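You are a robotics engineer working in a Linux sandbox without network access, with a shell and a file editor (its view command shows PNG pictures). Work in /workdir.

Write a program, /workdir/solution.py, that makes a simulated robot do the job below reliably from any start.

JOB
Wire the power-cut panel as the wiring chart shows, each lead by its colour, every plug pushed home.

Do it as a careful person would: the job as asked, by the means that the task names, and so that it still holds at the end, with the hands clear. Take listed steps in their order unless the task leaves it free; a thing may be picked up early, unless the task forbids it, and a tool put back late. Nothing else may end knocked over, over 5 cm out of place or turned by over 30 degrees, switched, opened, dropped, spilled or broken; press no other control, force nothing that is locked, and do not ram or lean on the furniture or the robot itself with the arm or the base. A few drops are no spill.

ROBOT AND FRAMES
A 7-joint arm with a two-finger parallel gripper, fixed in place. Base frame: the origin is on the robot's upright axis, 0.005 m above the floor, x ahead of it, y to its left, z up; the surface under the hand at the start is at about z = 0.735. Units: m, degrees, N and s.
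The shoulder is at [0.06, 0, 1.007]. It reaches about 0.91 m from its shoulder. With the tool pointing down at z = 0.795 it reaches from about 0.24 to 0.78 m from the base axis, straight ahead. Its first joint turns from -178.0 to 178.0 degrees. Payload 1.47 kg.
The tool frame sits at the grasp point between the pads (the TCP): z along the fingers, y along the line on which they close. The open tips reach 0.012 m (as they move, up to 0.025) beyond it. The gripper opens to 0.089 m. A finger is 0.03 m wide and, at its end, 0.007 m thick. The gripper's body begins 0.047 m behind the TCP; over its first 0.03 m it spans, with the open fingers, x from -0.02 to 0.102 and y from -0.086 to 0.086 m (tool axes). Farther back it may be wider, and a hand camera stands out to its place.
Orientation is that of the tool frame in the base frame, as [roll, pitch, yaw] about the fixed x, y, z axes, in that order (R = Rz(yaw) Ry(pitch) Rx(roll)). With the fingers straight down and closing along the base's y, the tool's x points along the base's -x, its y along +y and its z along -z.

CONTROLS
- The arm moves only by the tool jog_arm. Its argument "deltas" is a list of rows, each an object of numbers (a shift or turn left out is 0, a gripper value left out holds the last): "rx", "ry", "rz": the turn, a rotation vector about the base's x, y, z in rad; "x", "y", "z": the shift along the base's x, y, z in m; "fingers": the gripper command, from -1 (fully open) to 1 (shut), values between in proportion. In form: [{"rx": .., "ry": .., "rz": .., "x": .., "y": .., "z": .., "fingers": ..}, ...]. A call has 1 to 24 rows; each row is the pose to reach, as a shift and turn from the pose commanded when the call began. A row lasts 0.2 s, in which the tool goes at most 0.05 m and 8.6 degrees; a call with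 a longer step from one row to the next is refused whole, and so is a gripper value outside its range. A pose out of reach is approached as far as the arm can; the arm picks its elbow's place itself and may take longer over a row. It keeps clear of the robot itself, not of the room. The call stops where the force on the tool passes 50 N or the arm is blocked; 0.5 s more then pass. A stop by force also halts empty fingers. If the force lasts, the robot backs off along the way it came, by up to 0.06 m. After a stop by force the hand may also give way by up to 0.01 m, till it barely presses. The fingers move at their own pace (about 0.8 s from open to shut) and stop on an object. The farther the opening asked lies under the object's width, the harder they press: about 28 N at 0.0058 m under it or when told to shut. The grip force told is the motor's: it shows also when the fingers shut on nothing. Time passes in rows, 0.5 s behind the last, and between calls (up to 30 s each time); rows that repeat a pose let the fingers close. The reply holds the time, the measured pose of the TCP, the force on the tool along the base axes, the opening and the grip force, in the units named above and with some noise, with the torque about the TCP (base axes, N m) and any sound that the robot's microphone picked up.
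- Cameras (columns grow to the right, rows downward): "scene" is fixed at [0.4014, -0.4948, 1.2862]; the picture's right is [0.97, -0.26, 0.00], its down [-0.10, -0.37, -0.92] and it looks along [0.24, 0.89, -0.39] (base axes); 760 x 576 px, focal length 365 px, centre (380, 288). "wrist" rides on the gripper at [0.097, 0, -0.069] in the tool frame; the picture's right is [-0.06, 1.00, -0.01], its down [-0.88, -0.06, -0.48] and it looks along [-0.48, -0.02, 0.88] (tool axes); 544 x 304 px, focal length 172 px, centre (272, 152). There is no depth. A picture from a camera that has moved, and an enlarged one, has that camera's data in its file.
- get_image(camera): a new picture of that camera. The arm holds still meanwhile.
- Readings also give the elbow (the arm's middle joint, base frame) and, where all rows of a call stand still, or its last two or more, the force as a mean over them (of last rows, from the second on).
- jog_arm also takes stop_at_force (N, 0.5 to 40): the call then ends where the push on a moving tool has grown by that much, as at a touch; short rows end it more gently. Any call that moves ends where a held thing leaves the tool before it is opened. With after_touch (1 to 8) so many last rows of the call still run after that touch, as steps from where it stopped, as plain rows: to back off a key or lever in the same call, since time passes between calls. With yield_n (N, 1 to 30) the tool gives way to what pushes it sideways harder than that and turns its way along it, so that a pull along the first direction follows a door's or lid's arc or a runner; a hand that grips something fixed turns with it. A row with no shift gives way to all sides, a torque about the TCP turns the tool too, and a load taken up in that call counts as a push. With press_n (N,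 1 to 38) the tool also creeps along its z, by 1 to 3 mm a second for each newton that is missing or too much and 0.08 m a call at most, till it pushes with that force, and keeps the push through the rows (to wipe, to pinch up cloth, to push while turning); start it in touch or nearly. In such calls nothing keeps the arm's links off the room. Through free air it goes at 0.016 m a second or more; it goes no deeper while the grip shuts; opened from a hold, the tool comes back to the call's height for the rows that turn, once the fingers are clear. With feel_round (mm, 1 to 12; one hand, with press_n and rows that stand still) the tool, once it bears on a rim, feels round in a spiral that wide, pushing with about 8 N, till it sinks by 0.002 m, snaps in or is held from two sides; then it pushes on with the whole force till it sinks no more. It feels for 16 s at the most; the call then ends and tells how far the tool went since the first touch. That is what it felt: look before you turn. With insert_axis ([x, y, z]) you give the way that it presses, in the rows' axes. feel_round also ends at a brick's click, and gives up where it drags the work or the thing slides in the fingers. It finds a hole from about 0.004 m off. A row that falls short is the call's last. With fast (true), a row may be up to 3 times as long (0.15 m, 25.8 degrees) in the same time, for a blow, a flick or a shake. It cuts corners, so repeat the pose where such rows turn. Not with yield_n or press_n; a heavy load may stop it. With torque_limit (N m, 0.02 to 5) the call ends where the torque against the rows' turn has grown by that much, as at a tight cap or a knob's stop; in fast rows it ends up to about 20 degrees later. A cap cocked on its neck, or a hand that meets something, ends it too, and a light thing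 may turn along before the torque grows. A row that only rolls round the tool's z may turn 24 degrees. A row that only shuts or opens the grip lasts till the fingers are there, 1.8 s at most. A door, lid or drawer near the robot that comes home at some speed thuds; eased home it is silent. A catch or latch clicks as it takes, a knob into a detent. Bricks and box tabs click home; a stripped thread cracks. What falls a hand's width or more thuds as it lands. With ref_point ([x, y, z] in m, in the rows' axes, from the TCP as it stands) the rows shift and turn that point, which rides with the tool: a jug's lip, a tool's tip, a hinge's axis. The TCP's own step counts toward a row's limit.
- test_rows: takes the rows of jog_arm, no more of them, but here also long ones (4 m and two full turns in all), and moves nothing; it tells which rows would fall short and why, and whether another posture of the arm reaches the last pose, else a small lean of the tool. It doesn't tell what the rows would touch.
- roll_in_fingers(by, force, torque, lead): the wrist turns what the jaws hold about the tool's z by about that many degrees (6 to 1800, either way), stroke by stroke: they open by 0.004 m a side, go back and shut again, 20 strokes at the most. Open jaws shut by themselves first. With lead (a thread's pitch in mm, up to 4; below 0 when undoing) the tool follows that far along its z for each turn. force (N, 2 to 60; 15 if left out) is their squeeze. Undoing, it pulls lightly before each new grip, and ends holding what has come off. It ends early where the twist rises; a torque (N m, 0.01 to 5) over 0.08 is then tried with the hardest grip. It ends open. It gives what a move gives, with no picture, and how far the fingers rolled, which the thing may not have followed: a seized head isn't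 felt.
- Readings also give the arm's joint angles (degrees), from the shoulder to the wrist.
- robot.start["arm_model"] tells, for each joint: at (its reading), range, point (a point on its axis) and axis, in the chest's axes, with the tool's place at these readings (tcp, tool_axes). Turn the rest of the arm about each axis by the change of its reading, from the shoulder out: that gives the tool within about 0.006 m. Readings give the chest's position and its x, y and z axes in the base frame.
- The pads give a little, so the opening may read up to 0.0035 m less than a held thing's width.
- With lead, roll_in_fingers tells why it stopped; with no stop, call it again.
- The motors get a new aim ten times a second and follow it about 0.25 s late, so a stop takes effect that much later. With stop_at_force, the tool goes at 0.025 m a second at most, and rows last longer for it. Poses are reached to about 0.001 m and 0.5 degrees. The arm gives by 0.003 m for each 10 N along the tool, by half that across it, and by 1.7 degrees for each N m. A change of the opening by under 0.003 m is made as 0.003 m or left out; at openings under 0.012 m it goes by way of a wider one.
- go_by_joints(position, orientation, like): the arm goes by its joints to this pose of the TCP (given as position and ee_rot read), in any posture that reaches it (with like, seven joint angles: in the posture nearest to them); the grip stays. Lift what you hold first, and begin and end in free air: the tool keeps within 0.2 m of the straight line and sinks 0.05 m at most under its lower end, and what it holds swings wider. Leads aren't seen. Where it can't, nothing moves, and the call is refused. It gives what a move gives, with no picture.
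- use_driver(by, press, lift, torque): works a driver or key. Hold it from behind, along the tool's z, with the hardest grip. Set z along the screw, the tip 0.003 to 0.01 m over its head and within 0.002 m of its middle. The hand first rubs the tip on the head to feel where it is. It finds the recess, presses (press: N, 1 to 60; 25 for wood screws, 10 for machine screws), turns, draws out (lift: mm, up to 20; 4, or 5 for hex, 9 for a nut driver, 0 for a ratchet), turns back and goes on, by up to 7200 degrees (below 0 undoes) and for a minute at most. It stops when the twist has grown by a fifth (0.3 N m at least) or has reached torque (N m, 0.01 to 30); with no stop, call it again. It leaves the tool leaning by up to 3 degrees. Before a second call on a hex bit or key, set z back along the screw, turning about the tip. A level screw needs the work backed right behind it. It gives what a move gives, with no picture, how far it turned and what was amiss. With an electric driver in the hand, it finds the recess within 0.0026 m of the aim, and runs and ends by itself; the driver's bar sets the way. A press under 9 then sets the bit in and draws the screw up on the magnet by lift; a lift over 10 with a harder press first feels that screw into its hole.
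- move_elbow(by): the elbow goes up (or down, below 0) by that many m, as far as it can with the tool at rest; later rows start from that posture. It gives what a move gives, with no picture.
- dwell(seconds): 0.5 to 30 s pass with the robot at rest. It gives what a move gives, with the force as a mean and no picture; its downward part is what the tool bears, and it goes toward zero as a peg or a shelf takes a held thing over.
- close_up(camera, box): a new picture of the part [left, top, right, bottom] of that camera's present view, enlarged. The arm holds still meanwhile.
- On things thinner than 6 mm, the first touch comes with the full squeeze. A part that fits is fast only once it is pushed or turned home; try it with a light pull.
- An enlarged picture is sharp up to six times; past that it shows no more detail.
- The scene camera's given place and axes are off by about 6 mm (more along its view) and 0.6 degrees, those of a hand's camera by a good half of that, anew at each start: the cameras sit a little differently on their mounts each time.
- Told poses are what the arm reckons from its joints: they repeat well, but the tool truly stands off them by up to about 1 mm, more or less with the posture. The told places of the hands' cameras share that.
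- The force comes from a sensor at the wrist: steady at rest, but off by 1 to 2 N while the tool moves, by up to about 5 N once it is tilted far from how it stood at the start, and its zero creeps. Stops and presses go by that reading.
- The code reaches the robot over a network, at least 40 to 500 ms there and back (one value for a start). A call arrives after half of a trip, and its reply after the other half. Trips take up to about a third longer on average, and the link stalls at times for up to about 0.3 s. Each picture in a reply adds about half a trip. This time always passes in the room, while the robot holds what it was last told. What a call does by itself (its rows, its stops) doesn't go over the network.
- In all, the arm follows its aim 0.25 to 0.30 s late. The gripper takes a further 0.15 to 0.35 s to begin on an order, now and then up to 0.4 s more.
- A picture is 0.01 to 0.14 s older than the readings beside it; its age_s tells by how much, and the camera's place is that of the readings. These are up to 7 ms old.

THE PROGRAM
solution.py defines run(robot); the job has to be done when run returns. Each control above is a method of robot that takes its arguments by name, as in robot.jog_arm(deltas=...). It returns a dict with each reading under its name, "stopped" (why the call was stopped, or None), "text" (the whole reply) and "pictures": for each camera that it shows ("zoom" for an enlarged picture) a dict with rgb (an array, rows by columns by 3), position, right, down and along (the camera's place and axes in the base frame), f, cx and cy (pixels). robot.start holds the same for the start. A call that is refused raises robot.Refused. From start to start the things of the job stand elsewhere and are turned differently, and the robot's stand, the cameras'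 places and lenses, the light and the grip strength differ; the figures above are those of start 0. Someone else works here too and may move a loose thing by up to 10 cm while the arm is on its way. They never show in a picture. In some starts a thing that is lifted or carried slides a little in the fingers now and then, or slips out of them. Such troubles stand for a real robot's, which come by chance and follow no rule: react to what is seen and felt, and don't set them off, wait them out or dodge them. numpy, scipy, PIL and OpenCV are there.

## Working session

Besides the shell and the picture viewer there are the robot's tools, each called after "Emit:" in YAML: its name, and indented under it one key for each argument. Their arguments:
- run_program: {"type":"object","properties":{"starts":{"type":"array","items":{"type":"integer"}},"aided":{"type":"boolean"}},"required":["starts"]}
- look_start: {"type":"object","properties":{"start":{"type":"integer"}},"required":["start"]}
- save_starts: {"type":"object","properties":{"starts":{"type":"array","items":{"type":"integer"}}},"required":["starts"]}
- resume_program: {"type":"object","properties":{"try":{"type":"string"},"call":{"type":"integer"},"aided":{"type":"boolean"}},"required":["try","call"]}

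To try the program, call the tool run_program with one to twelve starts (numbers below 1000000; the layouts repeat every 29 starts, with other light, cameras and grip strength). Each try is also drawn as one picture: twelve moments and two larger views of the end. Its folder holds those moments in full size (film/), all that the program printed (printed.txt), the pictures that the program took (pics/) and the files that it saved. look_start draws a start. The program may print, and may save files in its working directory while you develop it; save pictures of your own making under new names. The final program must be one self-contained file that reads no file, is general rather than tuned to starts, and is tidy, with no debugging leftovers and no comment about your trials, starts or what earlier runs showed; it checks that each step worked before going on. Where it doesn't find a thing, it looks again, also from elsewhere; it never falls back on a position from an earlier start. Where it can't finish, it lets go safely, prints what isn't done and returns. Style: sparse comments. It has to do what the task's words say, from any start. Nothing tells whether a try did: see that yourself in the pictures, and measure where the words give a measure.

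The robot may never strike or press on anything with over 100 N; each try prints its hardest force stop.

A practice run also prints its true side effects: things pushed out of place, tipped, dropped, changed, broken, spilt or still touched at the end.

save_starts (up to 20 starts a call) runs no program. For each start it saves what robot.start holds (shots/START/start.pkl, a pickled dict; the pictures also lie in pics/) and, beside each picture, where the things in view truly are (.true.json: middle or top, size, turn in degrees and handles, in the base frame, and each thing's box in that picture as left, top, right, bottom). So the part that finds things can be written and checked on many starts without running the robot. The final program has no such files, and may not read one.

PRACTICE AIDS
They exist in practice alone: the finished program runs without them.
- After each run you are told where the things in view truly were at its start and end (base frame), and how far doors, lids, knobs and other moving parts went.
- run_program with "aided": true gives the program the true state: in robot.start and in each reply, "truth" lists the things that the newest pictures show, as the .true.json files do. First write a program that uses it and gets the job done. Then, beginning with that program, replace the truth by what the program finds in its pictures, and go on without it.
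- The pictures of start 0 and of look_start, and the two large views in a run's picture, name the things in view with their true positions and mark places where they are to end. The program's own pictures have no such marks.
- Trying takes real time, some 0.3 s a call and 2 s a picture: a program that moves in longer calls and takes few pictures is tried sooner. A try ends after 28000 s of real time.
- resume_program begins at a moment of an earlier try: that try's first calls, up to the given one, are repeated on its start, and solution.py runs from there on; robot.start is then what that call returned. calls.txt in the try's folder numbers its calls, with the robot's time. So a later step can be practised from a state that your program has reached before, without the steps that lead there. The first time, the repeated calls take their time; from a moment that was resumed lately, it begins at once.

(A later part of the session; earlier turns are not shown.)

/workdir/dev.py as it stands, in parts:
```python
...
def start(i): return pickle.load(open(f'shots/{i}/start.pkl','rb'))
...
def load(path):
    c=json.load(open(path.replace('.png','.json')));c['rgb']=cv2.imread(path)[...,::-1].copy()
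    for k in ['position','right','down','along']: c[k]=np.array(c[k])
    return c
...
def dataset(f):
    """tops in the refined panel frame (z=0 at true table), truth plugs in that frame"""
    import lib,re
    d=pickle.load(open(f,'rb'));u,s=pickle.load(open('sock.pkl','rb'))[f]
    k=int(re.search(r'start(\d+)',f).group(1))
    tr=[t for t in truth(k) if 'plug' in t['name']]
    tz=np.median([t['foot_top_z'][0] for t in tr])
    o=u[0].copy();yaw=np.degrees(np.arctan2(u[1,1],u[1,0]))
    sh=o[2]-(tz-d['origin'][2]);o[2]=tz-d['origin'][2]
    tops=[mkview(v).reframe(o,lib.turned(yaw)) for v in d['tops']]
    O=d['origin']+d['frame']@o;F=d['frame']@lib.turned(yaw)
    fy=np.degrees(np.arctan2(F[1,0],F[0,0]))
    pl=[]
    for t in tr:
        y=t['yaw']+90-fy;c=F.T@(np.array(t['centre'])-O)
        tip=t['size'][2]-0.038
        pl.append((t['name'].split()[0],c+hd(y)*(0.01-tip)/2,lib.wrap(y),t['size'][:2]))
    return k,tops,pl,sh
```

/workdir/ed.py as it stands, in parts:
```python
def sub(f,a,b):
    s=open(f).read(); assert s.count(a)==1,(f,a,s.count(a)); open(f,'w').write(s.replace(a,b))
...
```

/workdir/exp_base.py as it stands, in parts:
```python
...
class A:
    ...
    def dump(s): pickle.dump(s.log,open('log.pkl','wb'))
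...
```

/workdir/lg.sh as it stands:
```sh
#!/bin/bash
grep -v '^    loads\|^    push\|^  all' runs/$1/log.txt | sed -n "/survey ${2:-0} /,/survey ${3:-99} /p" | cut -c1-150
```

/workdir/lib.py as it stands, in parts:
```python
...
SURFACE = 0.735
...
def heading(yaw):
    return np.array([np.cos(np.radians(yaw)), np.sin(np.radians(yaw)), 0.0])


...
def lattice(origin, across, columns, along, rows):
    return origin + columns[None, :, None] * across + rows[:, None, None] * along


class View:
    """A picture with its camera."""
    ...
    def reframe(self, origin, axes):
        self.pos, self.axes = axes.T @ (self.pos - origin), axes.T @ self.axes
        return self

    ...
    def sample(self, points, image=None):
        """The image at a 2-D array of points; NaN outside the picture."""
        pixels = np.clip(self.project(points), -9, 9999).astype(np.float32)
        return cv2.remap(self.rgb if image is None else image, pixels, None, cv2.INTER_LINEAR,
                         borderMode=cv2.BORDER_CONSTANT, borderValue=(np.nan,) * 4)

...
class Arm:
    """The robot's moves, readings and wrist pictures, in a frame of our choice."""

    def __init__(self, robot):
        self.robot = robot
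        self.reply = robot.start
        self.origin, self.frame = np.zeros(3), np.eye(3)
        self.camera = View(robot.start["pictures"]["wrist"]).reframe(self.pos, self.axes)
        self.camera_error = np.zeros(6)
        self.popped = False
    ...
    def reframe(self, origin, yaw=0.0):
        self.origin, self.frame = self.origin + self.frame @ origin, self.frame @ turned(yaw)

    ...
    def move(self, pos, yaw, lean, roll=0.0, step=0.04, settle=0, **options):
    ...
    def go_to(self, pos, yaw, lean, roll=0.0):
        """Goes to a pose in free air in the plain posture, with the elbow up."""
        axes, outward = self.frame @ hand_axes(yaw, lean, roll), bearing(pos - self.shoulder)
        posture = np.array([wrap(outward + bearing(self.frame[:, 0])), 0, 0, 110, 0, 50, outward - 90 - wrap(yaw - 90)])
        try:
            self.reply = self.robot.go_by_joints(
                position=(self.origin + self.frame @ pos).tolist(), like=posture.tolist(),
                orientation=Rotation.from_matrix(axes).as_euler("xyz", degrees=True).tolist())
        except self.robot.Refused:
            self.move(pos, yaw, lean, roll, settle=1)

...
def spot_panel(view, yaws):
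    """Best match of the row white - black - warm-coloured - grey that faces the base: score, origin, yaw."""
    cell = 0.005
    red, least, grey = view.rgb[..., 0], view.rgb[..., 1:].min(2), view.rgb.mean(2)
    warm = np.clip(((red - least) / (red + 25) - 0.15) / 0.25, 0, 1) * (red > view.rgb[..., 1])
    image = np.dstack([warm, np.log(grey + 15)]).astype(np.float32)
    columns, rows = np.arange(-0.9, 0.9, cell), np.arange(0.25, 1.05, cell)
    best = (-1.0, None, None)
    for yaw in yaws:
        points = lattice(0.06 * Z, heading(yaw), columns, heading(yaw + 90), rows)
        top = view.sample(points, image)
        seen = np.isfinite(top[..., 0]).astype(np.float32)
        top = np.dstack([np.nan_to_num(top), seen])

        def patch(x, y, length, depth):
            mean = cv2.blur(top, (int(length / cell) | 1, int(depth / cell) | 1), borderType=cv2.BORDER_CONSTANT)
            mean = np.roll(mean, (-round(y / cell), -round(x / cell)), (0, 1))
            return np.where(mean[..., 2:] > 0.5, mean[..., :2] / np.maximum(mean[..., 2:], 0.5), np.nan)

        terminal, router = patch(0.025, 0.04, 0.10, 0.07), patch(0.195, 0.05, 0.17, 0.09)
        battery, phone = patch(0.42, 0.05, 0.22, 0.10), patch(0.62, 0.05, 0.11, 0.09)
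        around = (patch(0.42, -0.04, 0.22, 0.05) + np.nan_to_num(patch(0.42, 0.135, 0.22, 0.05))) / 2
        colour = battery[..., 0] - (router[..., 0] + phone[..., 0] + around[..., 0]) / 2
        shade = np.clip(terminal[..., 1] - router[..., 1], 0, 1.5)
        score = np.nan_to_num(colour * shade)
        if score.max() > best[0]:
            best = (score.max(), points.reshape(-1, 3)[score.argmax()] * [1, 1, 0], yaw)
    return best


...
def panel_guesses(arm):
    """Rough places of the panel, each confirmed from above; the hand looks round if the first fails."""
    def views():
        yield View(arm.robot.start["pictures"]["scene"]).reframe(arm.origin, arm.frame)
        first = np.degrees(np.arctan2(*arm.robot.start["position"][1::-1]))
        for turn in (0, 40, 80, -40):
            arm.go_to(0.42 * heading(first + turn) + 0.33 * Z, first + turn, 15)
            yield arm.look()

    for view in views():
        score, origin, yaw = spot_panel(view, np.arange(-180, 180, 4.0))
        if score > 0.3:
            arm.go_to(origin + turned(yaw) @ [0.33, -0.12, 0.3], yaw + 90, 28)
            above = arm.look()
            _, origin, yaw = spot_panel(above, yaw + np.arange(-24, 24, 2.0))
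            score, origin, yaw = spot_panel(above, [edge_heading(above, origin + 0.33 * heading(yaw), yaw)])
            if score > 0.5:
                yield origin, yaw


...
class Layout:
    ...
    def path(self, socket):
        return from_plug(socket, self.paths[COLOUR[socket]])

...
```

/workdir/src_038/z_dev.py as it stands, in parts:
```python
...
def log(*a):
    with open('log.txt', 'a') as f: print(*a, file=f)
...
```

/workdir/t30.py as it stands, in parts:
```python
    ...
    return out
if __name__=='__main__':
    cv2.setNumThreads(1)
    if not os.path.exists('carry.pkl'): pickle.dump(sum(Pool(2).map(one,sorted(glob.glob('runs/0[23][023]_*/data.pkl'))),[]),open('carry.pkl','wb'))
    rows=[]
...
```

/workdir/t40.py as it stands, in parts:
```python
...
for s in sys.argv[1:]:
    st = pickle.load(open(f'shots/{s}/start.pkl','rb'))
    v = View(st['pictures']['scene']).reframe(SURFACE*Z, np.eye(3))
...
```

Emit:
save_starts:
  starts: [220,221,222,223,224,225,226,227,228,229,230,231,232,233,234,235,236,237,238,239]

```text
shots/220: start.pkl, pics/000_scene.true.json, pics/000_wrist.true.json
shots/221: start.pkl, pics/000_scene.true.json, pics/000_wrist.true.json
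shots/222: start.pkl, pics/000_scene.true.json, pics/000_wrist.true.json
shots/223: start.pkl, pics/000_scene.true.json, pics/000_wrist.true.json
shots/224: start.pkl, pics/000_scene.true.json, pics/000_wrist.true.json
shots/225: start.pkl, pics/000_scene.true.json, pics/000_wrist.true.json
shots/226: start.pkl, pics/000_scene.true.json, pics/000_wrist.true.json
shots/227: start.pkl, pics/000_scene.true.json, pics/000_wrist.true.json
shots/228: start.pkl, pics/000_scene.true.json, pics/000_wrist.true.json
shots/229: start.pkl, pics/000_scene.true.json, pics/000_wrist.true.json
shots/230: start.pkl, pics/000_scene.true.json, pics/000_wrist.true.json
shots/231: start.pkl, pics/000_scene.true.json, pics/000_wrist.true.json
shots/232: start.pkl, pics/000_scene.true.json, pics/000_wrist.true.json
shots/233: start.pkl, pics/000_scene.true.json, pics/000_wrist.true.json
shots/234: start.pkl, pics/000_scene.true.json, pics/000_wrist.true.json
shots/235: start.pkl, pics/000_scene.true.json, pics/000_wrist.true.json
shots/236: start.pkl, pics/000_scene.true.json, pics/000_wrist.true.json
shots/237: start.pkl, pics/000_scene.true.json, pics/000_wrist.true.json
shots/238: start.pkl, pics/000_scene.true.json, pics/000_wrist.true.json
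shots/239: start.pkl, pics/000_scene.true.json, pics/000_wrist.true.json
```

Emit:
save_starts:
  starts: [240,241,242,243,244,245,246,247,248,249,250,251,252,253,254,255,256,257,258,259]

```text
shots/240: start.pkl, pics/000_scene.true.json, pics/000_wrist.true.json
shots/241: start.pkl, pics/000_scene.true.json, pics/000_wrist.true.json
shots/242: start.pkl, pics/000_scene.true.json, pics/000_wrist.true.json
shots/243: start.pkl, pics/000_scene.true.json, pics/000_wrist.true.json
shots/244: start.pkl, pics/000_scene.true.json, pics/000_wrist.true.json
shots/245: start.pkl, pics/000_scene.true.json, pics/000_wrist.true.json
shots/246: start.pkl, pics/000_scene.true.json, pics/000_wrist.true.json
shots/247: start.pkl, pics/000_scene.true.json, pics/000_wrist.true.json
shots/248: start.pkl, pics/000_scene.true.json, pics/000_wrist.true.json
shots/249: start.pkl, pics/000_scene.true.json, pics/000_wrist.true.json
shots/250: start.pkl, pics/000_scene.true.json, pics/000_wrist.true.json
shots/251: start.pkl, pics/000_scene.true.json, pics/000_wrist.true.json
shots/252: start.pkl, pics/000_scene.true.json, pics/000_wrist.true.json
shots/253: start.pkl, pics/000_scene.true.json, pics/000_wrist.true.json
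shots/254: start.pkl, pics/000_scene.true.json, pics/000_wrist.true.json
shots/255: start.pkl, pics/000_scene.true.json, pics/000_wrist.true.json
shots/256: start.pkl, pics/000_scene.true.json, pics/000_wrist.true.json
shots/257: start.pkl, pics/000_scene.true.json, pics/000_wrist.true.json
shots/258: start.pkl, pics/000_scene.true.json, pics/000_wrist.true.json
shots/259: start.pkl, pics/000_scene.true.json, pics/000_wrist.true.json
```

```bash
cd /workdir && python - <<'EOF'
import json
t = json.load(open('shots/72/pics/000_scene.true.json'))
t = t if isinstance(t, list) else t[list(t)[0]] if len(t)==1 else t
print(type(t), list(t)[:5] if isinstance(t, dict) else [x['name'] for x in t])
EOF
```

```text
<class 'dict'> ['time_s', 'things']
```

```bash
cd /workdir && nproc; python - <<'EOF'
import json
t = json.load(open('shots/72/pics/000_scene.true.json'))['things']
for x in t:
    if 'plug' not in x['name'] and 'lead' not in x['name']: print(x['name'], x.get('centre'), x.get('yaw'), x.get('size'))
EOF
ls runs/038_start72/pics | sed -n 1,14p | tr '\n' ' '; ls runs/038_start70/pics | sed -n 1,10p | tr '\n' ' '
```

```text
2
000_scene.json 000_scene.png 000_wrist.json 000_wrist.png 005_wrist.json 005_wrist.png 007_wrist.json 007_wrist.png 010_wrist.json 010_wrist.png 012_wrist.json 012_wrist.png 016_zoom.json 016_zoom.png 000_scene.json 000_scene.png 000_wrist.json 000_wrist.png 002_wrist.json 002_wrist.png 006_zoom.json 006_zoom.png 009_zoom.json 009_zoom.png 
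```

```bash
cd /workdir && cat > t41.py <<'EOF'
import pickle, sys, json, glob, os, re
from lib import *
from PIL import Image
# true frames per layout from runs
FR = {}
if os.path.exists('frames.json'): FR = {int(k): v for k, v in json.load(open('frames.json')).items()}
else:
    for d in sorted(glob.glob('runs/0[1-3]*_start*'), reverse=True):
        n = int(re.search(r'start(\d+)', d).group(1)) % 29
        if n in FR or not os.path.exists(d + '/data.pkl'): continue
        try:
            f = pickle.load(open(d + '/data.pkl', 'rb'))['frame']
            FR[n] = f['origin'][:2] + [float(np.degrees(np.arctan2(f['frame'][1][0], f['frame'][0][0])))]
        except Exception as e: pass
    json.dump(FR, open('frames.json', 'w'))
def pic(path):
    j = json.load(open(path.replace('.png', '.json')))
    return j, np.array(Image.open(path).convert('RGB'))
if __name__ == '__main__':
    print(sorted(FR)); print(pic('runs/038_start70/pics/002_wrist.png')[0])
    for s in sorted(map(int, os.listdir('shots'))):
        st = pickle.load(open(f'shots/{s}/start.pkl','rb'))
        v = View(st['pictures']['scene']).reframe(SURFACE*Z, np.eye(3))
        sc, o, y = spot_panel(v, np.arange(-180,180,4.0))
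        f = FR.get(s % 29)
        if f is None: print(s, 'noframe', sc, o, y); continue
        e = np.linalg.norm(o + 0.33 * heading(y) - np.r_[f[:2], 0] - 0.33 * heading(f[2]))
        if e > 0.08 or sc < 0.6: print(s, '%.2f' % sc, o.round(2), y, 'err %.2f' % e, np.round(f, 2))
EOF
time python t41.py
```

```text
[0, 1, 2, 3, 4, 5, 6, 7, 8, 9, 10, 11, 12, 13, 14, 15, 16, 17, 18, 19, 20, 21, 22, 23, 24, 25, 26, 27, 28]
{'position': [0.5309, 0.1312, 1.1344], 'right': [0.5948, -0.8023, -0.0509], 'down': [-0.802, -0.5965, 0.0326], 'along': [-0.0565, 0.0214, -0.9982], 'f': 155.1, 'cx': 272.0, 'cy': 152.0, 'age_s': 0.025}
72 1.11 [-0.7  -0.74  0.  ] 164.0 err 1.75 [  0.26   0.57 -53.67]
256 0.46 [0.27 0.38 0.  ] -28.0 err 0.08 [  0.36   0.56 -51.37]
real	1m40.204s
user	1m37.549s
sys	0m1.706s
```

```bash
cd /workdir && cat > t42.py <<'EOF'
from t41 import *
def scores(view, yaws):
    cell = 0.01
    red, green, blue = np.moveaxis(view.rgb, 2, 0)
    least, grey = view.rgb[..., 1:].min(2), view.rgb.mean(2)
    warm = np.clip(((red - least) / (red + 25) - 0.15) / 0.25, 0, 1) * (red > green)
    strong = np.clip(((red - least) / (red + 25) - 0.3) / 0.25, 0, 1) * (red > green)
    image = np.dstack([warm, np.log(grey + 15), strong]).astype(np.float32)
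    columns, rows = np.arange(-0.9, 0.9, cell), np.arange(0.25, 1.05, cell)
    for yaw in yaws:
        points = lattice(0.06 * Z, heading(yaw), columns, heading(yaw + 90), rows)
        top = view.sample(points, image)
        seen = np.isfinite(top[..., 0]).astype(np.float32)
        top = np.dstack([np.nan_to_num(top), seen])
        def patch(x, y, length, depth):
            mean = cv2.blur(top, (int(length / cell) | 1, int(depth / cell) | 1), borderType=cv2.BORDER_CONSTANT)
            mean = np.roll(mean, (-round(y / cell), -round(x / cell)), (0, 1))
            return np.where(mean[..., 3:] > 0.5, mean[..., :3] / np.maximum(mean[..., 3:], 0.5), np.nan)
        terminal, router = patch(0.025, 0.04, 0.10, 0.07), patch(0.195, 0.05, 0.17, 0.09)
        battery, phone = patch(0.42, 0.05, 0.22, 0.10), patch(0.62, 0.05, 0.11, 0.09)
        around = (patch(0.42, -0.04, 0.22, 0.05) + np.nan_to_num(patch(0.42, 0.135, 0.22, 0.05))) / 2
        colour = battery - (router + phone + around) / 2
        shade = np.clip(terminal[..., 1] - router[..., 1], 0, 1.5)
        mid = points + 0.33 * heading(yaw)
        near = np.hypot(mid[..., 0], mid[..., 1]) < 0.75
        yield yaw, mid, np.nan_to_num([colour[..., 0] * shade, colour[..., 0] * shade * near, colour[..., 2] * shade * near,
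             (colour[..., 2] - terminal[..., 2]) * np.minimum(shade, 1) * near, (colour[..., 0] - terminal[..., 0]/2) * np.minimum(shade, 1) * near])
def margins(v, f):
    true, false, front = np.zeros(5), np.zeros(5), np.zeros(5)
    c = np.r_[f[:2], 0.06] + 0.33 * heading(f[2])
    for yaw, mid, s in scores(v, np.arange(-180, 180, 6.0)):
        d = np.linalg.norm(mid - c, axis=2)
        if (d < 0.1).any(): true = np.maximum(true, s[:, d < 0.1].max(1))
        false = np.maximum(false, s[:, d > 0.2].max(1))
        if -170 < yaw < -10: front = np.maximum(front, s[:, d > 0.2].max(1))
    return true, false, front
R = []; W = []; ids = sorted(map(int, os.listdir('shots')))
for s in ids:
    st = pickle.load(open(f'shots/{s}/start.pkl','rb'))
    R.append(margins(View(st['pictures']['scene']).reframe(SURFACE*Z, np.eye(3)), FR[s % 29]))
    W.append(margins(View(st['pictures']['wrist']).reframe(SURFACE*Z, np.eye(3)), FR[s % 29]))
A = []
for d in sorted(glob.glob('runs/0[23]*_start*/pics/002_wrist.png')):
    j, im = pic(d)
    A.append(margins(View(dict(j, rgb=im)).reframe(SURFACE*Z, np.eye(3)), FR[int(re.search(r'start(\d+)', d).group(1)) % 29]))
np.set_printoptions(precision=2, suppress=True, linewidth=160)
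for name, R in (('scene', np.array(R)), ('wrist', np.array(W)), ('above', np.array(A))):
    print(name, len(R))
    for k in range(5):
        print(k, 'true low', np.sort(R[:, 0, k])[:4], 'false high', np.sort(R[:, 1, k])[-4:], 'front', np.sort(R[:, 2, k])[-4:], 'margin', np.sort(R[:, 0, k] - R[:, 1, k])[:3])
EOF
time python t42.py
```

```text
scene 90
0 true low [0.49 0.62 0.63 0.66] false high [0.71 0.71 0.81 1.11] front [0.45 0.46 0.51 0.67] margin [0.04 0.09 0.11]
1 true low [0.49 0.62 0.63 0.66] false high [0.26 0.26 0.27 0.38] front [0.26 0.26 0.27 0.33] margin [0.4  0.47 0.48]
2 true low [0.12 0.25 0.3  0.33] false high [0.14 0.15 0.18 0.43] front [0.14 0.15 0.18 0.39] margin [0.1  0.19 0.27]
3 true low [0.11 0.24 0.26 0.3 ] false high [0.11 0.15 0.18 0.43] front [0.11 0.15 0.18 0.39] margin [0.08 0.17 0.18]
4 true low [0.48 0.54 0.56 0.58] false high [0.24 0.25 0.26 0.29] front [0.24 0.25 0.26 0.29] margin [0.39 0.39 0.41]
wrist 90
0 true low [0. 0. 0. 0.] false high [0.9  0.96 0.96 0.99] front [0.9  0.96 0.96 0.99] margin [-0.99 -0.93 -0.69]
1 true low [0. 0. 0. 0.] false high [0.27 0.31 0.31 0.38] front [0.27 0.31 0.31 0.38] margin [-0.3  -0.2  -0.17]
2 true low [0.   0.   0.   0.01] false high [0.2  0.21 0.24 0.27] front [0.2  0.21 0.24 0.27] margin [-0.09 -0.07 -0.06]
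3 true low [0.   0.   0.   0.01] false high [0.16 0.16 0.17 0.18] front [0.16 0.16 0.17 0.18] margin [-0.07 -0.07 -0.06]
4 true low [0. 0. 0. 0.] false high [0.23 0.27 0.3  0.37] front [0.23 0.27 0.3  0.37] margin [-0.22 -0.2  -0.17]
above 37
0 true low [0.9  0.94 0.96 0.98] false high [0.08 0.08 0.1  0.14] front [0.08 0.08 0.1  0.14] margin [0.89 0.91 0.92]
1 true low [0.9  0.94 0.96 0.98] false high [0.07 0.08 0.1  0.14] front [0.07 0.08 0.1  0.14] margin [0.89 0.91 0.92]
2 true low [0.38 0.42 0.76 0.76] false high [0.05 0.06 0.08 0.1 ] front [0.05 0.06 0.08 0.1 ] margin [0.37 0.41 0.73]
3 true low [0.31 0.36 0.63 0.67] false high [0.03 0.05 0.08 0.1 ] front [0.03 0.05 0.08 0.1 ] margin [0.3  0.35 0.62]
4 true low [0.79 0.82 0.86 0.87] false high [0.06 0.06 0.1  0.14] front [0.06 0.06 0.1  0.14] margin [0.73 0.8  0.8 ]
real	1m13.567s
user	1m12.806s
sys	0m0.542s
```

```bash
cd /workdir && cat ed.py && cat > p.py <<'EOF'
from ed import *
sub(B, '''    """Best match of the row white - black - warm-coloured - grey that faces the base: score, origin, yaw."""''',
       '''    """Best match within reach of the row white - black - warm-coloured - grey that faces the base: score, origin, yaw."""''')
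sub(B, "np.arange(-0.9, 0.9, cell), np.arange(0.25, 1.05, cell)", "np.arange(-0.9, 0.9, cell), np.arange(0.25, 0.95, cell)")
sub(B, "score = np.nan_to_num(colour * shade)", "score = np.nan_to_num(colour * shade) * (np.linalg.norm(points + 0.33 * heading(yaw), axis=2) < 0.75)")
sub(B, '''        first = np.degrees(np.arctan2(*arm.robot.start["position"][1::-1]))
        for turn in (0, 40, 80, -40):
            arm.go_to(0.42 * heading(first + turn) + 0.33 * Z, first + turn, 15)
''', '''        for yaw in (0, 35, 70, -35, -70):
            arm.go_to(0.42 * heading(yaw) + 0.33 * Z, yaw, 15)
''')
sub(B, "spot_panel(view, np.arange(-180, 180, 4.0))", "spot_panel(view, np.arange(-180, 0, 4.0))")
sub(B, "if score > 0.3:", "if score > 0.4:")
sub(B, "if score > 0.5:", "if score > 0.55:")
sub(A, "self.move(pos, yaw, lean, roll, settle=1)", "self.move(pos, yaw, lean, roll, step=0.02, settle=1, stop_at_force=10)")
EOF
python p.py; ./lg.sh 038_start100 4 16
```

```text
def sub(f,a,b):
    s=open(f).read(); assert s.count(a)==1,(f,a,s.count(a)); open(f,'w').write(s.replace(a,b))
def cut(f,a,b,new):
    s=open(f).read(); i=s.index(a); j=s.index(b,i) if b else len(s); open(f,'w').write(s[:i]+new+s[j:])
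A,B,C,D,E,F,M,V=['src/%s.py'%n for n in 'a_base b_panel c_leads d_hand e_cords f_job z_main z_dev'.split()]
--- survey 4 call 157 blaL:0.6 yelR:1.5 whiL:0.4 whiR:0.3 bluL:1.3 greL:0.7 bluR blaR
wire blaL black12(92,-60,152;0.76) 
  take [98 -64 28] [152 8 0] True dz -0.1 o 12.0 call 163
  press home 16 N lean 7.9
--- survey 5 call 187 yelR:1.4 whiL:0.4 whiR:0.3 bluL:1.2 greL:0.9 bluR blaR
wire yelR yellow15(270,-134,21;0.72) 
  take [265 -137 31] [20 8 0] True dz 0.8 o 14.8 call 193
  press missed 17 N lean 7.4
  press missed 16 N lean 6.8
  press missed 17 N lean 7.8
  press missed 16 N lean 6.4
  press missed 15 N lean 7.6
  press missed 15 N lean 7.8
  press home 28 N lean 9.1
--- survey 6 call 251 whiL:0.4 whiR:0.3 bluL:1.2 greL:0.8 bluR blaR
wire whiL white17(560,-83,188;0.79) 
  take [566 -84 31] [188 8 0] True dz 1.0 o 18.5 call 257
  roll -20
  press home 26 N lean 7.9
--- survey 7 call 286 whiR bluL:1.2 greL:1.0 bluR blaR
wire whiR white12(649,-120,13;0.85) 
  take [644 -122 28] [14 8 0] True dz -0.2 o 12.0 call 292
  press stuck 41 N lean 15.1
  put_down
  inspect whiR None
--- survey 8 call 331 whiR bluL:1.1 greL bluR blaR
wire whiR white12(578,-154,-1;0.00) 
  clear 2.3 link 4 to [509 -150 26] 164 plug [548 -154 0]
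      ! row 18: touch5 [539 -149 29] [-1.2 -1.3  6.1]
  take [539 -150 26] [164 0 0] True dz 3.6 o 3.1 call 340
--- survey 9 call 355 whiR bluL:1.1 bluR blaR greL
wire whiR white12(554,-166,-11;0.00) 
  clear 2.4 link 6 to [446 -118 26] 150 plug [503 -136 0]
  take [498 -148 26] [150 0 0] True dz 0.1 o 2.8 call 363
--- survey 10 call 378 whiR:0.4 greL:2.6 bluL:1.1 bluR blaR
wire blaR black12(265,-45,-19;0.68) 
  clear: NONE
  not worth 1.5
      ! row 7: touch5 [236 -43 62] [ 0.3 -0.1  0.2]
  take [235 -43 28] [6 8 0] False dz 33.5 o 18.8 call 383
--- survey 11 call 394 blaR:1.7 whiR:0.4 greL:2.7 bluL:1.1 bluR
wire blaR black12(141,-79,216;0.00) 
  clear: NONE
  not worth 0
--- survey 12 call 404 blaR:1.7 greL:0.4 whiR:1.2 bluL:1.1 bluR
wire blaR black12(139,-79,216;0.00) 
  clear: NONE
  not worth 0
--- survey 13 call 414 whiR:0.4 greL:2.2 blaR:0.5 bluL:1.2 bluR
wire whiR white12(537,-130,56;0.79) 
  take [534 -135 31] [52 8 0] True dz 0.2 o 12.0 call 420
  press home 14 N lean 7.7
--- survey 14 call 444 greL:3.2 blaR:1.7 bluL:1.1 bluR
wire greL green12(447,-77,180;0.67) pinned 1.0
  clear 1.2 link 0 to [426 -104 30] -33 plug [434 -104 0]
  take [441 -78 30] [2 14 0] True dz -0.5 o 12.0 call 450
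--- survey 15 call 465 blaR:1.7 bluL:1.1 greL:0.3 bluR
wire bluL blue15(186,-162,173;0.78) 
  take [193 -163 31] [172 8 0] True dz 0.4 o 15.1 call 471
  press home 11 N lean 8.0
--- survey 16 call 495 bluR greL blaR
```

```bash
cd /workdir && cat src/c_leads.py src/e_cords.py
```

```text
# ---------------------------------------------------------------- the leads

Plug = namedtuple("Plug", "colour pos yaw width score")
# Each colour against the table: its hue, the hue's leeway, and its strength.
TINTS = {"red": (6, 25, 0.65), "yellow": (48, 25, 0.65), "green": (125, 40, 0.3), "blue": (-137, 40, 0.4)}


def ramp(value, low, high):
    return np.clip((value - low) / (high - low), 0, 1)


def on_table(points, margin=0.0):
    return ((points[..., :2] > STRIP[0] + margin) & (points[..., :2] < STRIP[1] - margin)).all(-1)


def colour_masks(contrast):
    """How much each pixel looks like each lead, from 0 to 1."""
    def scaled(amount, strength, low, high):
        return ramp(amount / np.maximum(strength, ndimage.maximum_filter(cv2.blur(amount, (7, 7)), 21)), low, high)

    light = contrast.mean(2)
    chroma = contrast @ np.exp(2j * np.pi * np.arange(3) / 3)
    plain = ramp(abs(chroma), 0.32, 0.22)
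    # On a bright table the white lead stands out only by its warmer tone and the shade round it.
    raised = cv2.morphologyEx(light, cv2.MORPH_TOPHAT, cv2.getStructuringElement(cv2.MORPH_ELLIPSE, (25, 25)))
    masks = {"white": scaled(plain * (light + chroma.real / 2), 0.14, 0.12, 0.6) * ramp(raised, 0.12, 0.26),
             "black": scaled(-plain * light, 0.85, 0.58, 0.82)}
    for colour, (hue, leeway, strength) in TINTS.items():
        off = abs(wrap(np.angle(chroma, deg=True) - hue))
        masks[colour] = scaled(abs(chroma) * ramp(off, leeway, 0.65 * leeway), strength, 0.35, 0.8)
    return {colour: cv2.GaussianBlur(mask, None, 0.7) for colour, mask in masks.items()}


def against_table(view, points):
    """The view's log ratio to the bare table, whose shading is followed smoothly."""
    log = np.log(view.sample(points) + 12)
    coarse, where = np.nan_to_num(log[::4, ::4]), points[::4, ::4]
    bare = coarse.any(2) & on_table(where)
    if not bare.any():
        return np.zeros_like(log)
    table = np.median(coarse[bare], 0)
    for _ in range(3):
        weight = (bare * np.exp(-((coarse - table) ** 2).sum(2) / 0.04))[..., None]
        table = table + (ndimage.gaussian_filter(weight * (coarse - table), (2.5, 9, 0))
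                         / (ndimage.gaussian_filter(weight, (2.5, 9, 0)) + 0.01))
    return np.nan_to_num(log - cv2.resize(table, log.shape[1::-1]))


class TableMap:
    """The leads in a part of the table, seen from above, a millimetre to the cell."""

    def __init__(self, views, low, high, height=8 * MM):
        self.corner = np.array([low[0], low[1], height])
        points = lattice(self.corner, X, np.arange(0, high[0] - low[0], MM), Y, np.arange(0, high[1] - low[1], MM))
        offsets = abs(np.array([points[0, :, 0] - view.pos[0] for view in views]))
        self.points, self.contrast = points, np.zeros(points.shape)
        self.masks, self.seamless = ({colour: np.zeros(points.shape[:2]) for colour in CHART} for _ in range(2))
        for view, offset in zip(views, offsets):
            own = offset == offsets.min(0)
            lapping, wider = (ndimage.maximum_filter1d(own, size) for size in (17, 61))
            contrast = against_table(view, points[:, wider]) * (points[:, wider, 1:2] <= -2 * MM)
            self.contrast[:, own] = contrast[:, own[wider]]
            for colour, mask in colour_masks(contrast).items():
                self.masks[colour][:, own] = mask[:, own[wider]]
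                self.seamless[colour][:, lapping] = np.maximum(self.seamless[colour][:, lapping], mask[:, lapping[wider]])
        self.bare = cv2.blur(ramp(np.linalg.norm(self.contrast, axis=2), 0.5, 0.25), (41, 41))

    def read(self, mask, poses, along, across):
        """The mask at points given along and across each of the poses (x, y, yaw)."""
        poses = np.reshape(poses, (-1, 3))
        spots = (poses[:, :1] + 1j * poses[:, 1:2] - complex(*self.corner[:2])
                 + np.exp(1j * np.radians(poses[:, 2:])) * np.add.outer(along, 1j * np.array(across)).ravel()) / MM
        values = ndimage.map_coordinates(mask, [spots.imag, spots.real], order=1)
        return values.reshape(len(poses), len(along), len(across))

    def likeness(self, colour, poses, width):
        """How well a plug's body, with the cord behind it, fits at each pose."""
        def read(along, across):
            return self.read(self.masks[colour], poses, np.multiply(along, MM), np.multiply(across, MM))

        def mean(along, across):
            return read(along, across).mean((1, 2))

        def cord(end):
            return read(end * np.arange(18, 32, 4), [-1.5, 1.5]).max(2).mean(1) - mean([end * 19], [-5, 5]) / 2

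        length, inner, outer = np.linspace(-12, 12, 7), width / 2 / MM - 1.5, width / 2 / MM + 1.5
        corners = [-inner, inner]
        signs = [mean(length, [inner]) - mean(length, [outer]), mean(length, [-inner]) - mean(length, [-outer]),
                 mean([12.5], corners) - mean([16], corners), mean([-12.5], corners) - mean([-16], corners),
                 cord(-1) - cord(1), ramp(self.read(self.bare, poses, [0], [0]).ravel(), 0.05, 0.3)]
        return np.prod(np.maximum(signs, 0.01), 0) ** 0.2

    def fit(self, colour, pose, width):
        for size in (2, 1, 1, 0.5, 0.25):
            poses = pose + size * np.mgrid[-1:2, -1:2, -1:2].reshape(3, -1).T * [MM, MM, 3]
            scores = self.likeness(colour, poses, width)
            pose = poses[scores.argmax()]
        return Plug(colour, np.r_[pose[:2], 0], 90 + wrap(pose[2] - 90), width, scores.max())

    def plugs(self, colour):
        """The plugs of a colour, the clearest first."""
        mask = self.masks[colour]
        spots = self.points[::2, ::2][(cv2.blur(mask, (9, 9)) - cv2.blur(mask, (35, 35)))[::2, ::2] > 0.25]
        poses = np.reshape([(x, y, yaw) for x, y, _ in spots[on_table(spots, -0.005)] for yaw in range(0, 360, 12)], (-1, 3))
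        widths = {SOCKETS[socket][0].width for socket in CHART[colour]}
        scores = np.max([self.likeness(colour, poses, width) for width in widths], 0)
        found = []
        while len(found) < 5 and (scores > 0.25).any():
            pose = poses[scores.argmax()]
            fits = [self.fit(colour, pose + [0, 0, turn], width) for turn, width in product((0, 180), widths)]
            found.append(max(fits, key=lambda plug: plug.score))
            scores[np.linalg.norm(poses[:, :2] - pose[:2], axis=1) < 0.02] = 0
        return sorted((plug for plug in found if plug.score > 0.45), key=lambda plug: -plug.score)

    def follow(self, colour, start, end=None):
        """The way of a cord from one point to another, or else to where it is last seen."""
        own, points = cv2.GaussianBlur(self.seamless[colour], None, 1)[::2, ::2], self.points[::2, ::2]
        if colour in ("black", "white"):
            own = own * np.where(on_table(points, -4 * MM) & (points[..., 1] < -0.015), 1, 0.3)
        hidden = 0.35 * np.minimum(1, self.others(colour)[::2, ::2]) * on_table(points, 0.012)
        cost, index = (1 / (np.maximum(own, hidden) ** 2 + 0.02)).ravel(), np.arange(own.size).reshape(own.shape)
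        links = [(index[:, :-1], index[:, 1:], 1), (index[:-1], index[1:], 1),
                 (index[:-1, :-1], index[1:, 1:], 1.41), (index[:-1, 1:], index[1:, :-1], 1.41)]
        graph = sum(sparse.csr_matrix((size * (cost[a] + cost[b]).ravel() / 2, (a.ravel(), b.ravel())), (own.size,) * 2)
                    for a, b, size in links)
        points = points.reshape(-1, 3) * [1, 1, 0]
        effort, previous = sparse.csgraph.dijkstra(graph, False, cdist([start], points).argmin(), True)
        if end is None:
            seen = np.flatnonzero(own.ravel() > 0.5)
            seen = np.r_[effort.argmin(), seen[effort[seen].argsort()]]
            way = [seen[(np.arange(len(seen)) - 0.35 * effort[seen]).argmax()]]
        else:
            way = [cdist([end], points).argmin()]
        while previous[way[-1]] >= 0:
            way.append(previous[way[-1]])
        return points[way[::-1]]

    def others(self, colour):
        return cv2.blur(sum(mask for name, mask in self.masks.items() if name != colour), (3, 3))

    def covered(self, plug):
        """Whether another cord runs over the plug."""
        pose, along, across = [*plug.pos[:2], plug.yaw], np.arange(-26, 32) * MM, np.arange(-9, 10, 3) * MM
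        return any(self.read(mask, pose, along, across).max(1).min() > 0.5
                   for colour, mask in self.masks.items() if colour != plug.colour)

    def overlaid(self, plug):
        """Whether another cord lies on the plug's body, where the fingers would trap it."""
        across = np.arange(MM - plug.width / 2, plug.width / 2 - MM / 2, MM)
        return any((self.read(mask, [*plug.pos[:2], plug.yaw], np.arange(-12, 13) * MM, across) > 0.5).sum() > 8
                   for colour, mask in self.masks.items() if colour != plug.colour)

    def room_beside(self, colour, spot, yaw):
        """How far aside of this cord the fingers can straddle it without meeting another; None if they can't."""
        others, along, across = self.others(colour), np.arange(-16, 17, 2) * MM, np.arange(-13, 14) * MM
        return next((aside for aside in MM * np.array([0, 2, -2, 4, -4])
                     if self.read(others, [*spot[:2], yaw], along, across + aside).max() < 0.5), None)

    def crowded(self, plug):
        """Whether another cord lies where the fingers come down."""
        beside = np.outer([-1, 1], plug.width / 2 + np.arange(0, 12) * MM).ravel()
        return self.read(self.others(plug.colour), [*plug.pos[:2], plug.yaw], np.arange(-19, 13) * MM, beside).max() > 0.5

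    def runs_under(self, path, colour):
        """Which points of a lead's path have a cord of this colour over them."""
        fine = spaced(path, MM)
        over = fine[self.read(self.masks[colour], fine, [0], [0]).ravel() > 0.55]
        return (cdist(path, over) < LINK).any(1)


def plug_twist(view, tip, yaw):
    """How far a plug is rolled about its axis, told by the edges across its tip."""
    def sharpness(roll):
        along, across, _ = turned(yaw, 0, roll).T
        return view.streaks(lattice(tip, across, np.arange(-4, 4, 0.1) * MM, along, np.arange(-11, 11, 0.2) * MM))

    return max(range(-35, 36), key=sharpness)


def plug_gap(view, socket, place):
    """How far the socket's plug stands out from being home; None if no plug is seen there."""
    kind = SOCKETS[socket][0]
    top = TableMap([view], place - [0.05, 0.065, 0], place + [0.05, 0.01, 0], place[2] + kind.height / 2)
    poses = np.array([(place[0] + x * MM, -y * MM, yaw) for x in range(-4, 5) for y in range(13, 27) for yaw in (82, 90, 98)])
    plug = top.fit(COLOUR[socket], poses[top.likeness(COLOUR[socket], poses, kind.width).argmax()], kind.width)
    return -plug.pos[1] - BODY / 2 - 1.5 * MM if plug.score > 0.35 else None


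# ---------------------------------------------------------------- how the cords lie

LINK = 0.01
# The risk that a short lead with keyed plugs rolls over when its cord is taken, or another drawn out from under it.
UPSET = {"white": 1.0, "yellow": 0.4}
LAMP = Plug("green", np.array([0.755, 0.02, 0.0]), 110, 0, 1)


def spaced(points, step=LINK):
    run = np.r_[0, np.cumsum(np.linalg.norm(np.diff(points, axis=0), axis=1))]
    marks = np.linspace(0, run[-1], max(8, round(run[-1] / step) + 1))
    return np.transpose([np.interp(marks, run, values) for values in points.T])


def from_plug(socket, path):
    """A lead's path, turned so that it begins at the plug for this socket (or turned back)."""
    return path[::-1] if CHART[COLOUR[socket]].index(socket) else path


def plug_on(socket, path):
    return Plug(COLOUR[socket], path[0], bearing(path[0] - path[2]), SOCKETS[socket][0].width, 0)


def swing(path, pos, turn, fixed, lifted):
    """A cord's path once its first point is carried to pos and turned: a stiff rod that drags on the table."""
    points = path @ [1, 1j, 0]
    size, angles = abs(np.diff(points)).mean(), np.unwrap(np.angle(np.diff(points)))
    count, start, first = len(angles), points[0], angles[0]
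    bend = np.diff(np.eye(count), axis=0) * np.r_[1.7, 0.7, [0.3] * (count - 5), 0.7, 1.7][:, None]
    kinks = 0.75 * bend @ angles
    drag = (ramp(size * np.arange(count), lifted - 0.05, lifted + 0.05) + 0.02) * np.r_[[1] * (count - 3), 4, 4, 4]
    for part in np.r_[np.linspace(0, 1, 9)[1:], 1]:
        head, before = start + part * (complex(*pos[:2]) - start), points[1:]
        weights = np.sqrt(drag)
        for _ in range(2):
            if fixed:
                weights[-2:] = 30
            links = size * np.exp(1j * angles)
            slopes, lag = weights[:, None] * np.tri(count) * 1j * links, weights * (before - head - np.cumsum(links))
            terms = np.vstack([slopes.real, slopes.imag, bend, 10 * np.eye(1, count)])
            wanted = np.r_[lag.real, lag.imag, kinks - bend @ angles, 10 * (first + part * np.radians(turn) - angles[0])]
            angles = angles + np.linalg.solve(terms.T @ terms, terms.T @ wanted)
            points = head + np.r_[0, np.cumsum(size * np.exp(1j * angles))]
            weights = np.sqrt(drag * LINK / (abs(points[1:] - before) + 2 * MM))
    return np.c_[points.real, points.imag, np.zeros(len(points))]


def overhang(point):
    return max(*(STRIP[0] - point[:2]), point[0] - STRIP[1, 0])


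def spill(path):
    """The risk that a loop over the table's edge draws the lead's loose end down after it."""
    return np.interp(max(map(overhang, path)), [-0.015, 0.035, 0.3], [0, 4, 9])


def lift_for(path):
    """How high to lift a lead so that its plug comes along, also over the table's edge."""
    return np.clip(0.02 + overhang(path[0]), 0.02, 0.09)


def hooking(path, link):
    """How far the cord doubles back round a finger that holds it at this link."""
    angles = np.degrees(np.unwrap(np.angle(np.diff(path @ [1, 1j, 0]))))
    return ramp(abs(angles[max(link - 7, 0):link + 8] - angles[link]).max(), 85, 135)


def clearance(path, other):
    """The distance from the plug at a path's start to another lead."""
    return cdist(path[0] + np.outer([-1, 0, 1, 2], path[0] - path[1]), other).min()


def detour(ends, other, crossings):
    """The extra cord that a lead between two ends needs, on the first one's side, to loop round another lead.

    Each crossing, given by its number on the other lead, slides along that as far as the pull takes it.
    """
    spans = cdist(other, ends)
    extra, worst = spans.sum(1) - np.linalg.norm(ends[0] - ends[1]), 0
    for i in crossings:
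        while extra[max(i - 2, 0):i + 3].min() < extra[i]:
            i = max(i - 2, 0) + extra[max(i - 2, 0):i + 3].argmin()
        if spans[i, 0] < spans[i, 1]:
            worst = max(worst, extra[i])
    return worst


def remembered(method):
    def recall(self, *args):
        if (method, args) not in self.memory:
            self.memory[method, args] = method(self, *args)
        return self.memory[method, args]
    return recall


class Layout:
    """Where the plugs and cords lie, as one survey shows them, and what can be done from there."""

    def __init__(self, arm, sockets, filled, views):
        self.arm, self.sockets, self.filled = arm, sockets, frozenset(filled)
        self.table = TableMap(views, (-0.12, -0.25), (0.91, 0))
        self.loose, self.paths, self.memory = {}, {}, {}
        for colour in CHART:
            self.find_lead(colour)

    def seat(self, socket):
        return Plug(COLOUR[socket], self.sockets[socket] * [1, 1, 0] - BODY / 2 * Y, 90, 0, 1)

    def loose_plugs(self, table, colour):
        seats = [self.seat(socket).pos for socket in CHART[colour] if socket in self.filled]
        return [plug for plug in table.plugs(colour)
                if not any(np.linalg.norm(plug.pos - pos) < 0.025 and abs(plug.yaw % 180 - 90) < 30 for pos in seats)]

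    def find_lead(self, colour):
        """Pairs a lead's plugs with its sockets and follows its cord; a hidden plug is taken to be where that ends."""
        table, sockets = self.table, CHART[colour]
        empty = [socket for socket in sockets if socket not in self.filled]
        plugs = [plug for plug in self.loose_plugs(table, colour)[:len(empty)] if plug.score > 0.52] if empty else []
        plugs.sort(key=lambda plug: (-plug.width, plug.pos[0]))
        found = dict(zip(empty[::-1] if len(plugs) == 1 and plugs[0].yaw < 90 else empty, plugs))
        ends = ([found.get(socket) if socket in empty else self.seat(socket) for socket in sockets] + [LAMP])[:2]
        tails = [end.pos - 0.024 * heading(end.yaw) for end in ends if end]
        if not tails:
            strongest = cv2.blur(table.masks[colour] * on_table(table.points), (7, 7)).argmax()
            tails = [table.follow(colour, table.points.reshape(-1, 3)[strongest])[-1]]
        way = table.follow(colour, *tails)
        if not ends[0] and (ends[1] or way[0, 0] > way[-1, 0]):
            way = way[::-1]
        way = np.vstack([(ends[0].pos if ends[0] else way[0]), way, (ends[1].pos if ends[1] else way[-1])])
        self.paths[colour] = spaced(ndimage.gaussian_filter1d(spaced(way, 2 * MM), 2, axis=0, mode="nearest"))
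        for socket in empty:
            if socket not in found:
                self.add_overhang(socket)
            self.loose[socket] = found.get(socket) or plug_on(socket, self.path(socket))

    def add_overhang(self, socket):
        """Lengthens a cord that ends at the table's edge by the part that hangs down there."""
        path, colour = self.path(socket), COLOUR[socket]
        beyond = STRIP[0] - path[0, :2]
        if beyond.max() > -3 * MM:
            hanging = np.clip(LENGTH[colour] - LINK * (len(path) - 1), 0.01, 0.2)
            self.paths[colour] = from_plug(socket, spaced(np.vstack([path[0] - hanging * (X, Y)[beyond.argmax()], path])))

    def path(self, socket):
        return from_plug(socket, self.paths[COLOUR[socket]])

    def held_ends(self, colour, done=()):
        return ([socket in self.filled or socket in done for socket in CHART[colour]] + [True])[:2]

    def obstacles(self, spare):
        """Points of the panel and of the plugs but one."""
        parts = [PANEL] + [self.sockets[socket] + block((-0.008, -0.034, 0), (0.008, 0, 0.007)) for socket in self.filled]
        for socket, plug in self.loose.items():
            if socket != spare and (plug.score or plug.colour != COLOUR[spare]):
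                half = plug.width / 2
                parts.append(plug.pos + block((-0.014, -half, 0.012), (0.018, half, 0.012)) @ turned(plug.yaw).T)
        return np.vstack(parts)

    def arches(self):
        """Points of the cords where they hang down from the sockets."""
        arches = [self.path(socket)[2:10] for socket in self.filled]
        return np.vstack([PANEL[:0]] + [arch + np.outer(np.linspace(SOCKET_HEIGHT, 0.02, len(arch)), Z) for arch in arches])

    def plug_grip(self, plug, socket, obstacles, height=1.3 * MM, roll=0):
        """A grip on the plug that also serves at its socket, or None."""
        for lean in LEANS:
            grip = grip_at(plug.pos + height * Z, plug.yaw, lean, plug.width + 7 * MM, roll)
            at_socket = grip_at(self.sockets[socket], 90, lean, 0)
            if in_reach(self.arm, grip) and in_reach(self.arm, at_socket) and hand_fits(grip, obstacles):
                return grip
        return None

    @remembered
    def on_top(self, colour, other):
        """Whether a lead crosses another, and lies over it wherever it does."""
        path = self.paths[colour]
        return cdist(path, self.paths[other]).min() < LINK / 2 and not self.table.runs_under(path, other).any()

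    def wrapping(self, socket, under, other):
        """How badly the lead, running under another at these points, would be wrapped round it once plugged in."""
        ends = [self.seat(end) for end in CHART[COLOUR[socket]]] + [LAMP]
        tails = from_plug(socket, np.array([end.pos - 0.035 * Y for end in ends[:2]]))
        return ramp(detour(tails, other, np.flatnonzero((cdist(other, under) < 0.8 * LINK).any(1))), 0.025, 0.06)

    def pinned(self, socket):
        path = self.path(socket)
        return max((self.wrapping(socket, path[self.table.runs_under(path, colour)], self.paths[colour])
                    for colour in CHART if colour != COLOUR[socket] and any(self.held_ends(colour))), default=0)

    # ---- the order of work

    @remembered
    def shape(self, colour, done):
        """A lead's path once these plugs of it are put in."""
        if not done:
            return self.paths[colour]
        socket = done[-1]
        path = from_plug(socket, self.shape(colour, done[:-1]))
        turn, fixed = 90 - plug_on(socket, path).yaw, any(self.held_ends(colour, done[:-1]))
        return from_plug(socket, swing(path, self.seat(socket).pos, turn, fixed, 0.25))

    def place_cost(self, socket, path, obstacles, doubt=0.0):
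        plug = plug_on(socket, path)
        falling = np.interp(overhang(plug.pos), [-0.025 - doubt, 0.015, 0.3], [0, 3, 9])
        return falling + (falling > 3 or self.plug_grip(plug, socket, obstacles) is None)

    def tangle_cost(self, socket, path, colour, done=()):
        """How much another lead, with these plugs put in, hinders taking the plug at the path's start."""
        other, held = self.shape(colour, done), sum(self.held_ends(colour, done))
        near = ramp(clearance(path, other), 0.035, 0.01)
        if not done and self.on_top(COLOUR[socket], colour):
            return 0.4 * near
        return (0.4, 0.9, 1.2)[held] * near + (0.3, 2, 2)[held] * self.wrapping(socket, path, other)

    @remembered
    def awkward(self, socket, own):
        path = from_plug(socket, self.shape(COLOUR[socket], own))
        doubling_back = (self.sockets[socket][0] - path[0, 0]) * np.sign(path[-1, 0] - path[0, 0])
        cost = self.place_cost(socket, path, PANEL) + ramp(doubling_back, 0.12, 0.35)
        if not any(self.held_ends(COLOUR[socket], own)):
            cost += spill(self.shape(COLOUR[socket], (socket,)))
        if SOCKETS[socket][0] is BARREL and not own:
            # A round plug goes in at any twist, which then binds a keyed plug at the lead's other end.
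            cost += sum(0.4 if plug.width == SOCKETS[other][0].width else 3 for other, plug in self.loose.items()
                        if plug.colour == COLOUR[socket] and SOCKETS[other][0] is not BARREL)
        return cost

    @remembered
    def clash(self, socket, own, colour, done):
        upsets = not own and not any(self.held_ends(colour, done)) and self.table.runs_under(self.path(socket), colour).any()
        path = from_plug(socket, self.shape(COLOUR[socket], own))
        return self.tangle_cost(socket, path, colour, done) + upsets * UPSET.get(colour, 0)

    def cost(self, socket, done=frozenset()):
        """The least trouble to the end of the job, if this plug comes next after those."""
        states = {colour: tuple(s for s in CHART[colour] if s in done) for colour in CHART}
        own = states.pop(COLOUR[socket])
        trouble = self.awkward(socket, own) + sum(self.clash(socket, own, *state) for state in states.items())
        return trouble * (1 + 0.02 * len(done)) + self.remaining(done | {socket})

    @remembered
    def remaining(self, done):
        return min((self.cost(socket, done) for socket in self.loose if socket not in done), default=0)

    # ---- laying a plug clear

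    def lead_grips(self, socket, tried):
        """A grip on the plug and on each link of its cord where there is one: its risk, the link's number, the grip."""
        plug, path, table = self.loose[socket], self.path(socket), self.table
        obstacles, arches = self.obstacles(socket), self.arches()
        under = np.any([table.runs_under(path, colour) for colour in CHART if colour != plug.colour], 0)
        for link in [0, *range(4, len(path) - (12 if any(self.held_ends(plug.colour)) else 5))]:
            if link == 0:
                spot, yaw, opening = plug.pos + 2 * MM * Z, plug.yaw, plug.width + 6 * MM
                tilts = ((0, 0), (14, 0), (0, 14), (0, -14), (28, 0)) if plug.score else ()
                hazard = 0.3 * table.crowded(plug) + 1.5 * table.overlaid(plug)
            else:
                spot, yaw, opening = path[link] + 0.5 * MM * Z, bearing(path[link - 1] - path[link + 1]), 0.013
                tilts = ((0, 0), (14, 0), (28, 0)) if on_table(spot, -4 * MM) else ()
                hazard = 0.03 * link + UPSET.get(plug.colour, 0) + 1.5 * under[link - 1:link + 2].any()
                # Just behind its plug a cord stands clear of others that lie on the table.
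                hazard += (0.5 if link == 4 else 1.3) * (table.room_beside(plug.colour, spot, yaw) is None)
            options = []
            for (lean, roll), turn in product(tilts, (0, 180)):
                grip = grip_at(spot + 3 * MM * heading(yaw + turn), yaw + turn, lean, opening, roll)
                if in_reach(self.arm, grip) and hand_fits(grip, obstacles):
                    risk = hazard + 0.01 * (lean + 2 * abs(roll)) + 0.0005 * abs(grip.yaw - 90)
                    risk += 0.7 * (not hand_fits(grip, arches))
                    risk += 0.6 * sum(np.linalg.norm(grip.pos - pos) < 0.015 for pos in tried)
                    options.append((risk, link, grip))
            if options:
                yield min(options, key=itemgetter(0))

    def clearing_moves(self, socket, link, grip):
        """Where the hand can take a grip on the lead, with the trouble that is left then."""
        colour, path, obstacles, arches = COLOUR[socket], self.path(socket), self.obstacles(socket), self.arches()
        fixed, everything = any(self.held_ends(colour)), np.vstack([obstacles, arches])
        standing = obstacles[obstacles[:, 2] > 0.014]
        barriers = [(self.paths[other], 3 if self.table.runs_under(path, other).any() else 1)
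                    for other in CHART if other != colour and any(self.held_ends(other))]
        lift = lift_for(path)
        for way, distance, turn in product(range(0, 360, 30), (0.03, 0.06, 0.1, 0.15), (0, 35, -35, 70, -70)):
            shift = distance * heading(way)
            sweep = [grip._replace(pos=grip.pos + part * shift, yaw=grip.yaw + part * turn) for part in (0.25, 0.5, 0.75, 1)]
            there = sweep[-1]._replace(opening=RELEASE)
            taut = fixed and np.linalg.norm(path[link] + shift + lift * Z - path[-3]) > (len(path) - link - 5) * LINK
            if (taut or not on_table(there.pos, 0.01) or abs(there.yaw - 90) > 180 or not in_reach(self.arm, there)
                    or not hand_fits(there, obstacles) or not all(hand_fits(pose, standing) for pose in sweep)):
                continue
            front = (path[:link + 1] - path[link]) @ turned(turn).T + path[link] + shift
            if link > 7:
                front = swing(path[link::-1], front[-1], turn, False, 0.06 + lift)[::-1]
            laid = np.vstack([front, swing(path[link:], front[-1], turn, fixed, 0.06 + lift)[1:]])
            pushed = max(0, shift @ (path[0] - path[link]))
            cost = 2 * distance + 0.003 * abs(turn) + 300 * pushed + (np.diff(laid, 2, axis=0) ** 2).sum() / 2 / LINK ** 2
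            cost += 0.7 * (not all(hand_fits(pose, arches) for pose in sweep)) + 2 * (laid[:-4, 1].max() > 0)
            cost += 2 * (not fixed and not on_table(laid[-1], 0.015)) + 3 * hooking(laid, link)
            cost += max(0, spill(laid) - spill(path))
            route = np.linspace(path[link], front[-1], 16)[2:]
            cost += sum(toll for other, toll in barriers if cdist(route, other).min() < LINK)
            # The cord may spring part of the way back.
            for result in (laid, laid + (0.35 if fixed else 0.2) * (path - laid)):
                cost += self.place_cost(socket, result, everything, 0.01 + 0.002 * link)
                cost += 0.25 * (ramp(result[0, 1], -0.08, -0.04) + ramp(abs(plug_on(socket, result).yaw - 90), 90, 160))
                cost += 0.6 * sum(self.tangle_cost(socket, result, other) for other in CHART if other != colour)
            yield cost, there, laid

    def best_clearing(self, socket, tried):
        """The best way to make the plug easier to take: its cost, the link, the grip on it, and where to take that."""
        links, moves = [], [(np.inf, None, None, None, None)]
        for risk, link, grip in sorted(self.lead_grips(socket, tried), key=itemgetter(0)):
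            if len(links) < 5 and all(abs(link - other) > 3 for other in links):
                links.append(link)
                moves += [(risk + cost, link, grip, *rest) for cost, *rest in self.clearing_moves(socket, link, grip)]
        return min(moves, key=itemgetter(0))
```

```bash
cd /workdir && grep -n "stop_at_force=10\|0.75)" src/a_base.py src/b_panel.py; python mp.py 038_start100 0 800 4 5 10 11 12 20 2>&1 | tail -2; ./lg.sh 038_start100 16 24 | head -50
```

```text
src/a_base.py:211:            self.move(pos, yaw, lean, roll, step=0.02, settle=1, stop_at_force=10)
src/b_panel.py:30:        score = np.nan_to_num(colour * shade) * (np.linalg.norm(points + 0.33 * heading(yaw), axis=2) < 0.75)
--- survey 16 call 495 bluR greL blaR
wire bluR blue15(776,-134,-10;0.75) 
  take [770 -134 28] [-8 8 0] True dz -0.3 o 15.1 call 501
  press home 18 N lean 7.8
--- survey 17 call 527 greL blaR
wire greL green12(437,-106,185;0.70) 
  take [443 -106 28] [185 8 0] True dz 0.5 o 12.0 call 533
  press home 15 N lean 8.1
--- survey 18 call 557 blaR
wire blaR black12(274,-57,-25;0.83) 
  clear: NONE
  not worth 0
--- survey 19 call 567 blaR
wire blaR black12(271,-56,-25;0.84) 
  clear: NONE
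  not worth 0
--- survey 20 call 577 blaR
wire blaR black12(278,-57,-21;0.82) 
  clear: NONE
  not worth 0
--- survey 21 call 587 blaR
wire blaR black12(271,-56,-24;0.83) 
  clear: NONE
  not worth 0
--- survey 22 call 597 blaR
wire blaR black12(278,-57,-21;0.82) 
  clear: NONE
  not worth 0
--- survey 23 call 607 blaR
wire blaR black12(271,-57,-25;0.83) 
  clear: NONE
  not worth 0
--- survey 24 call 617 blaR
```

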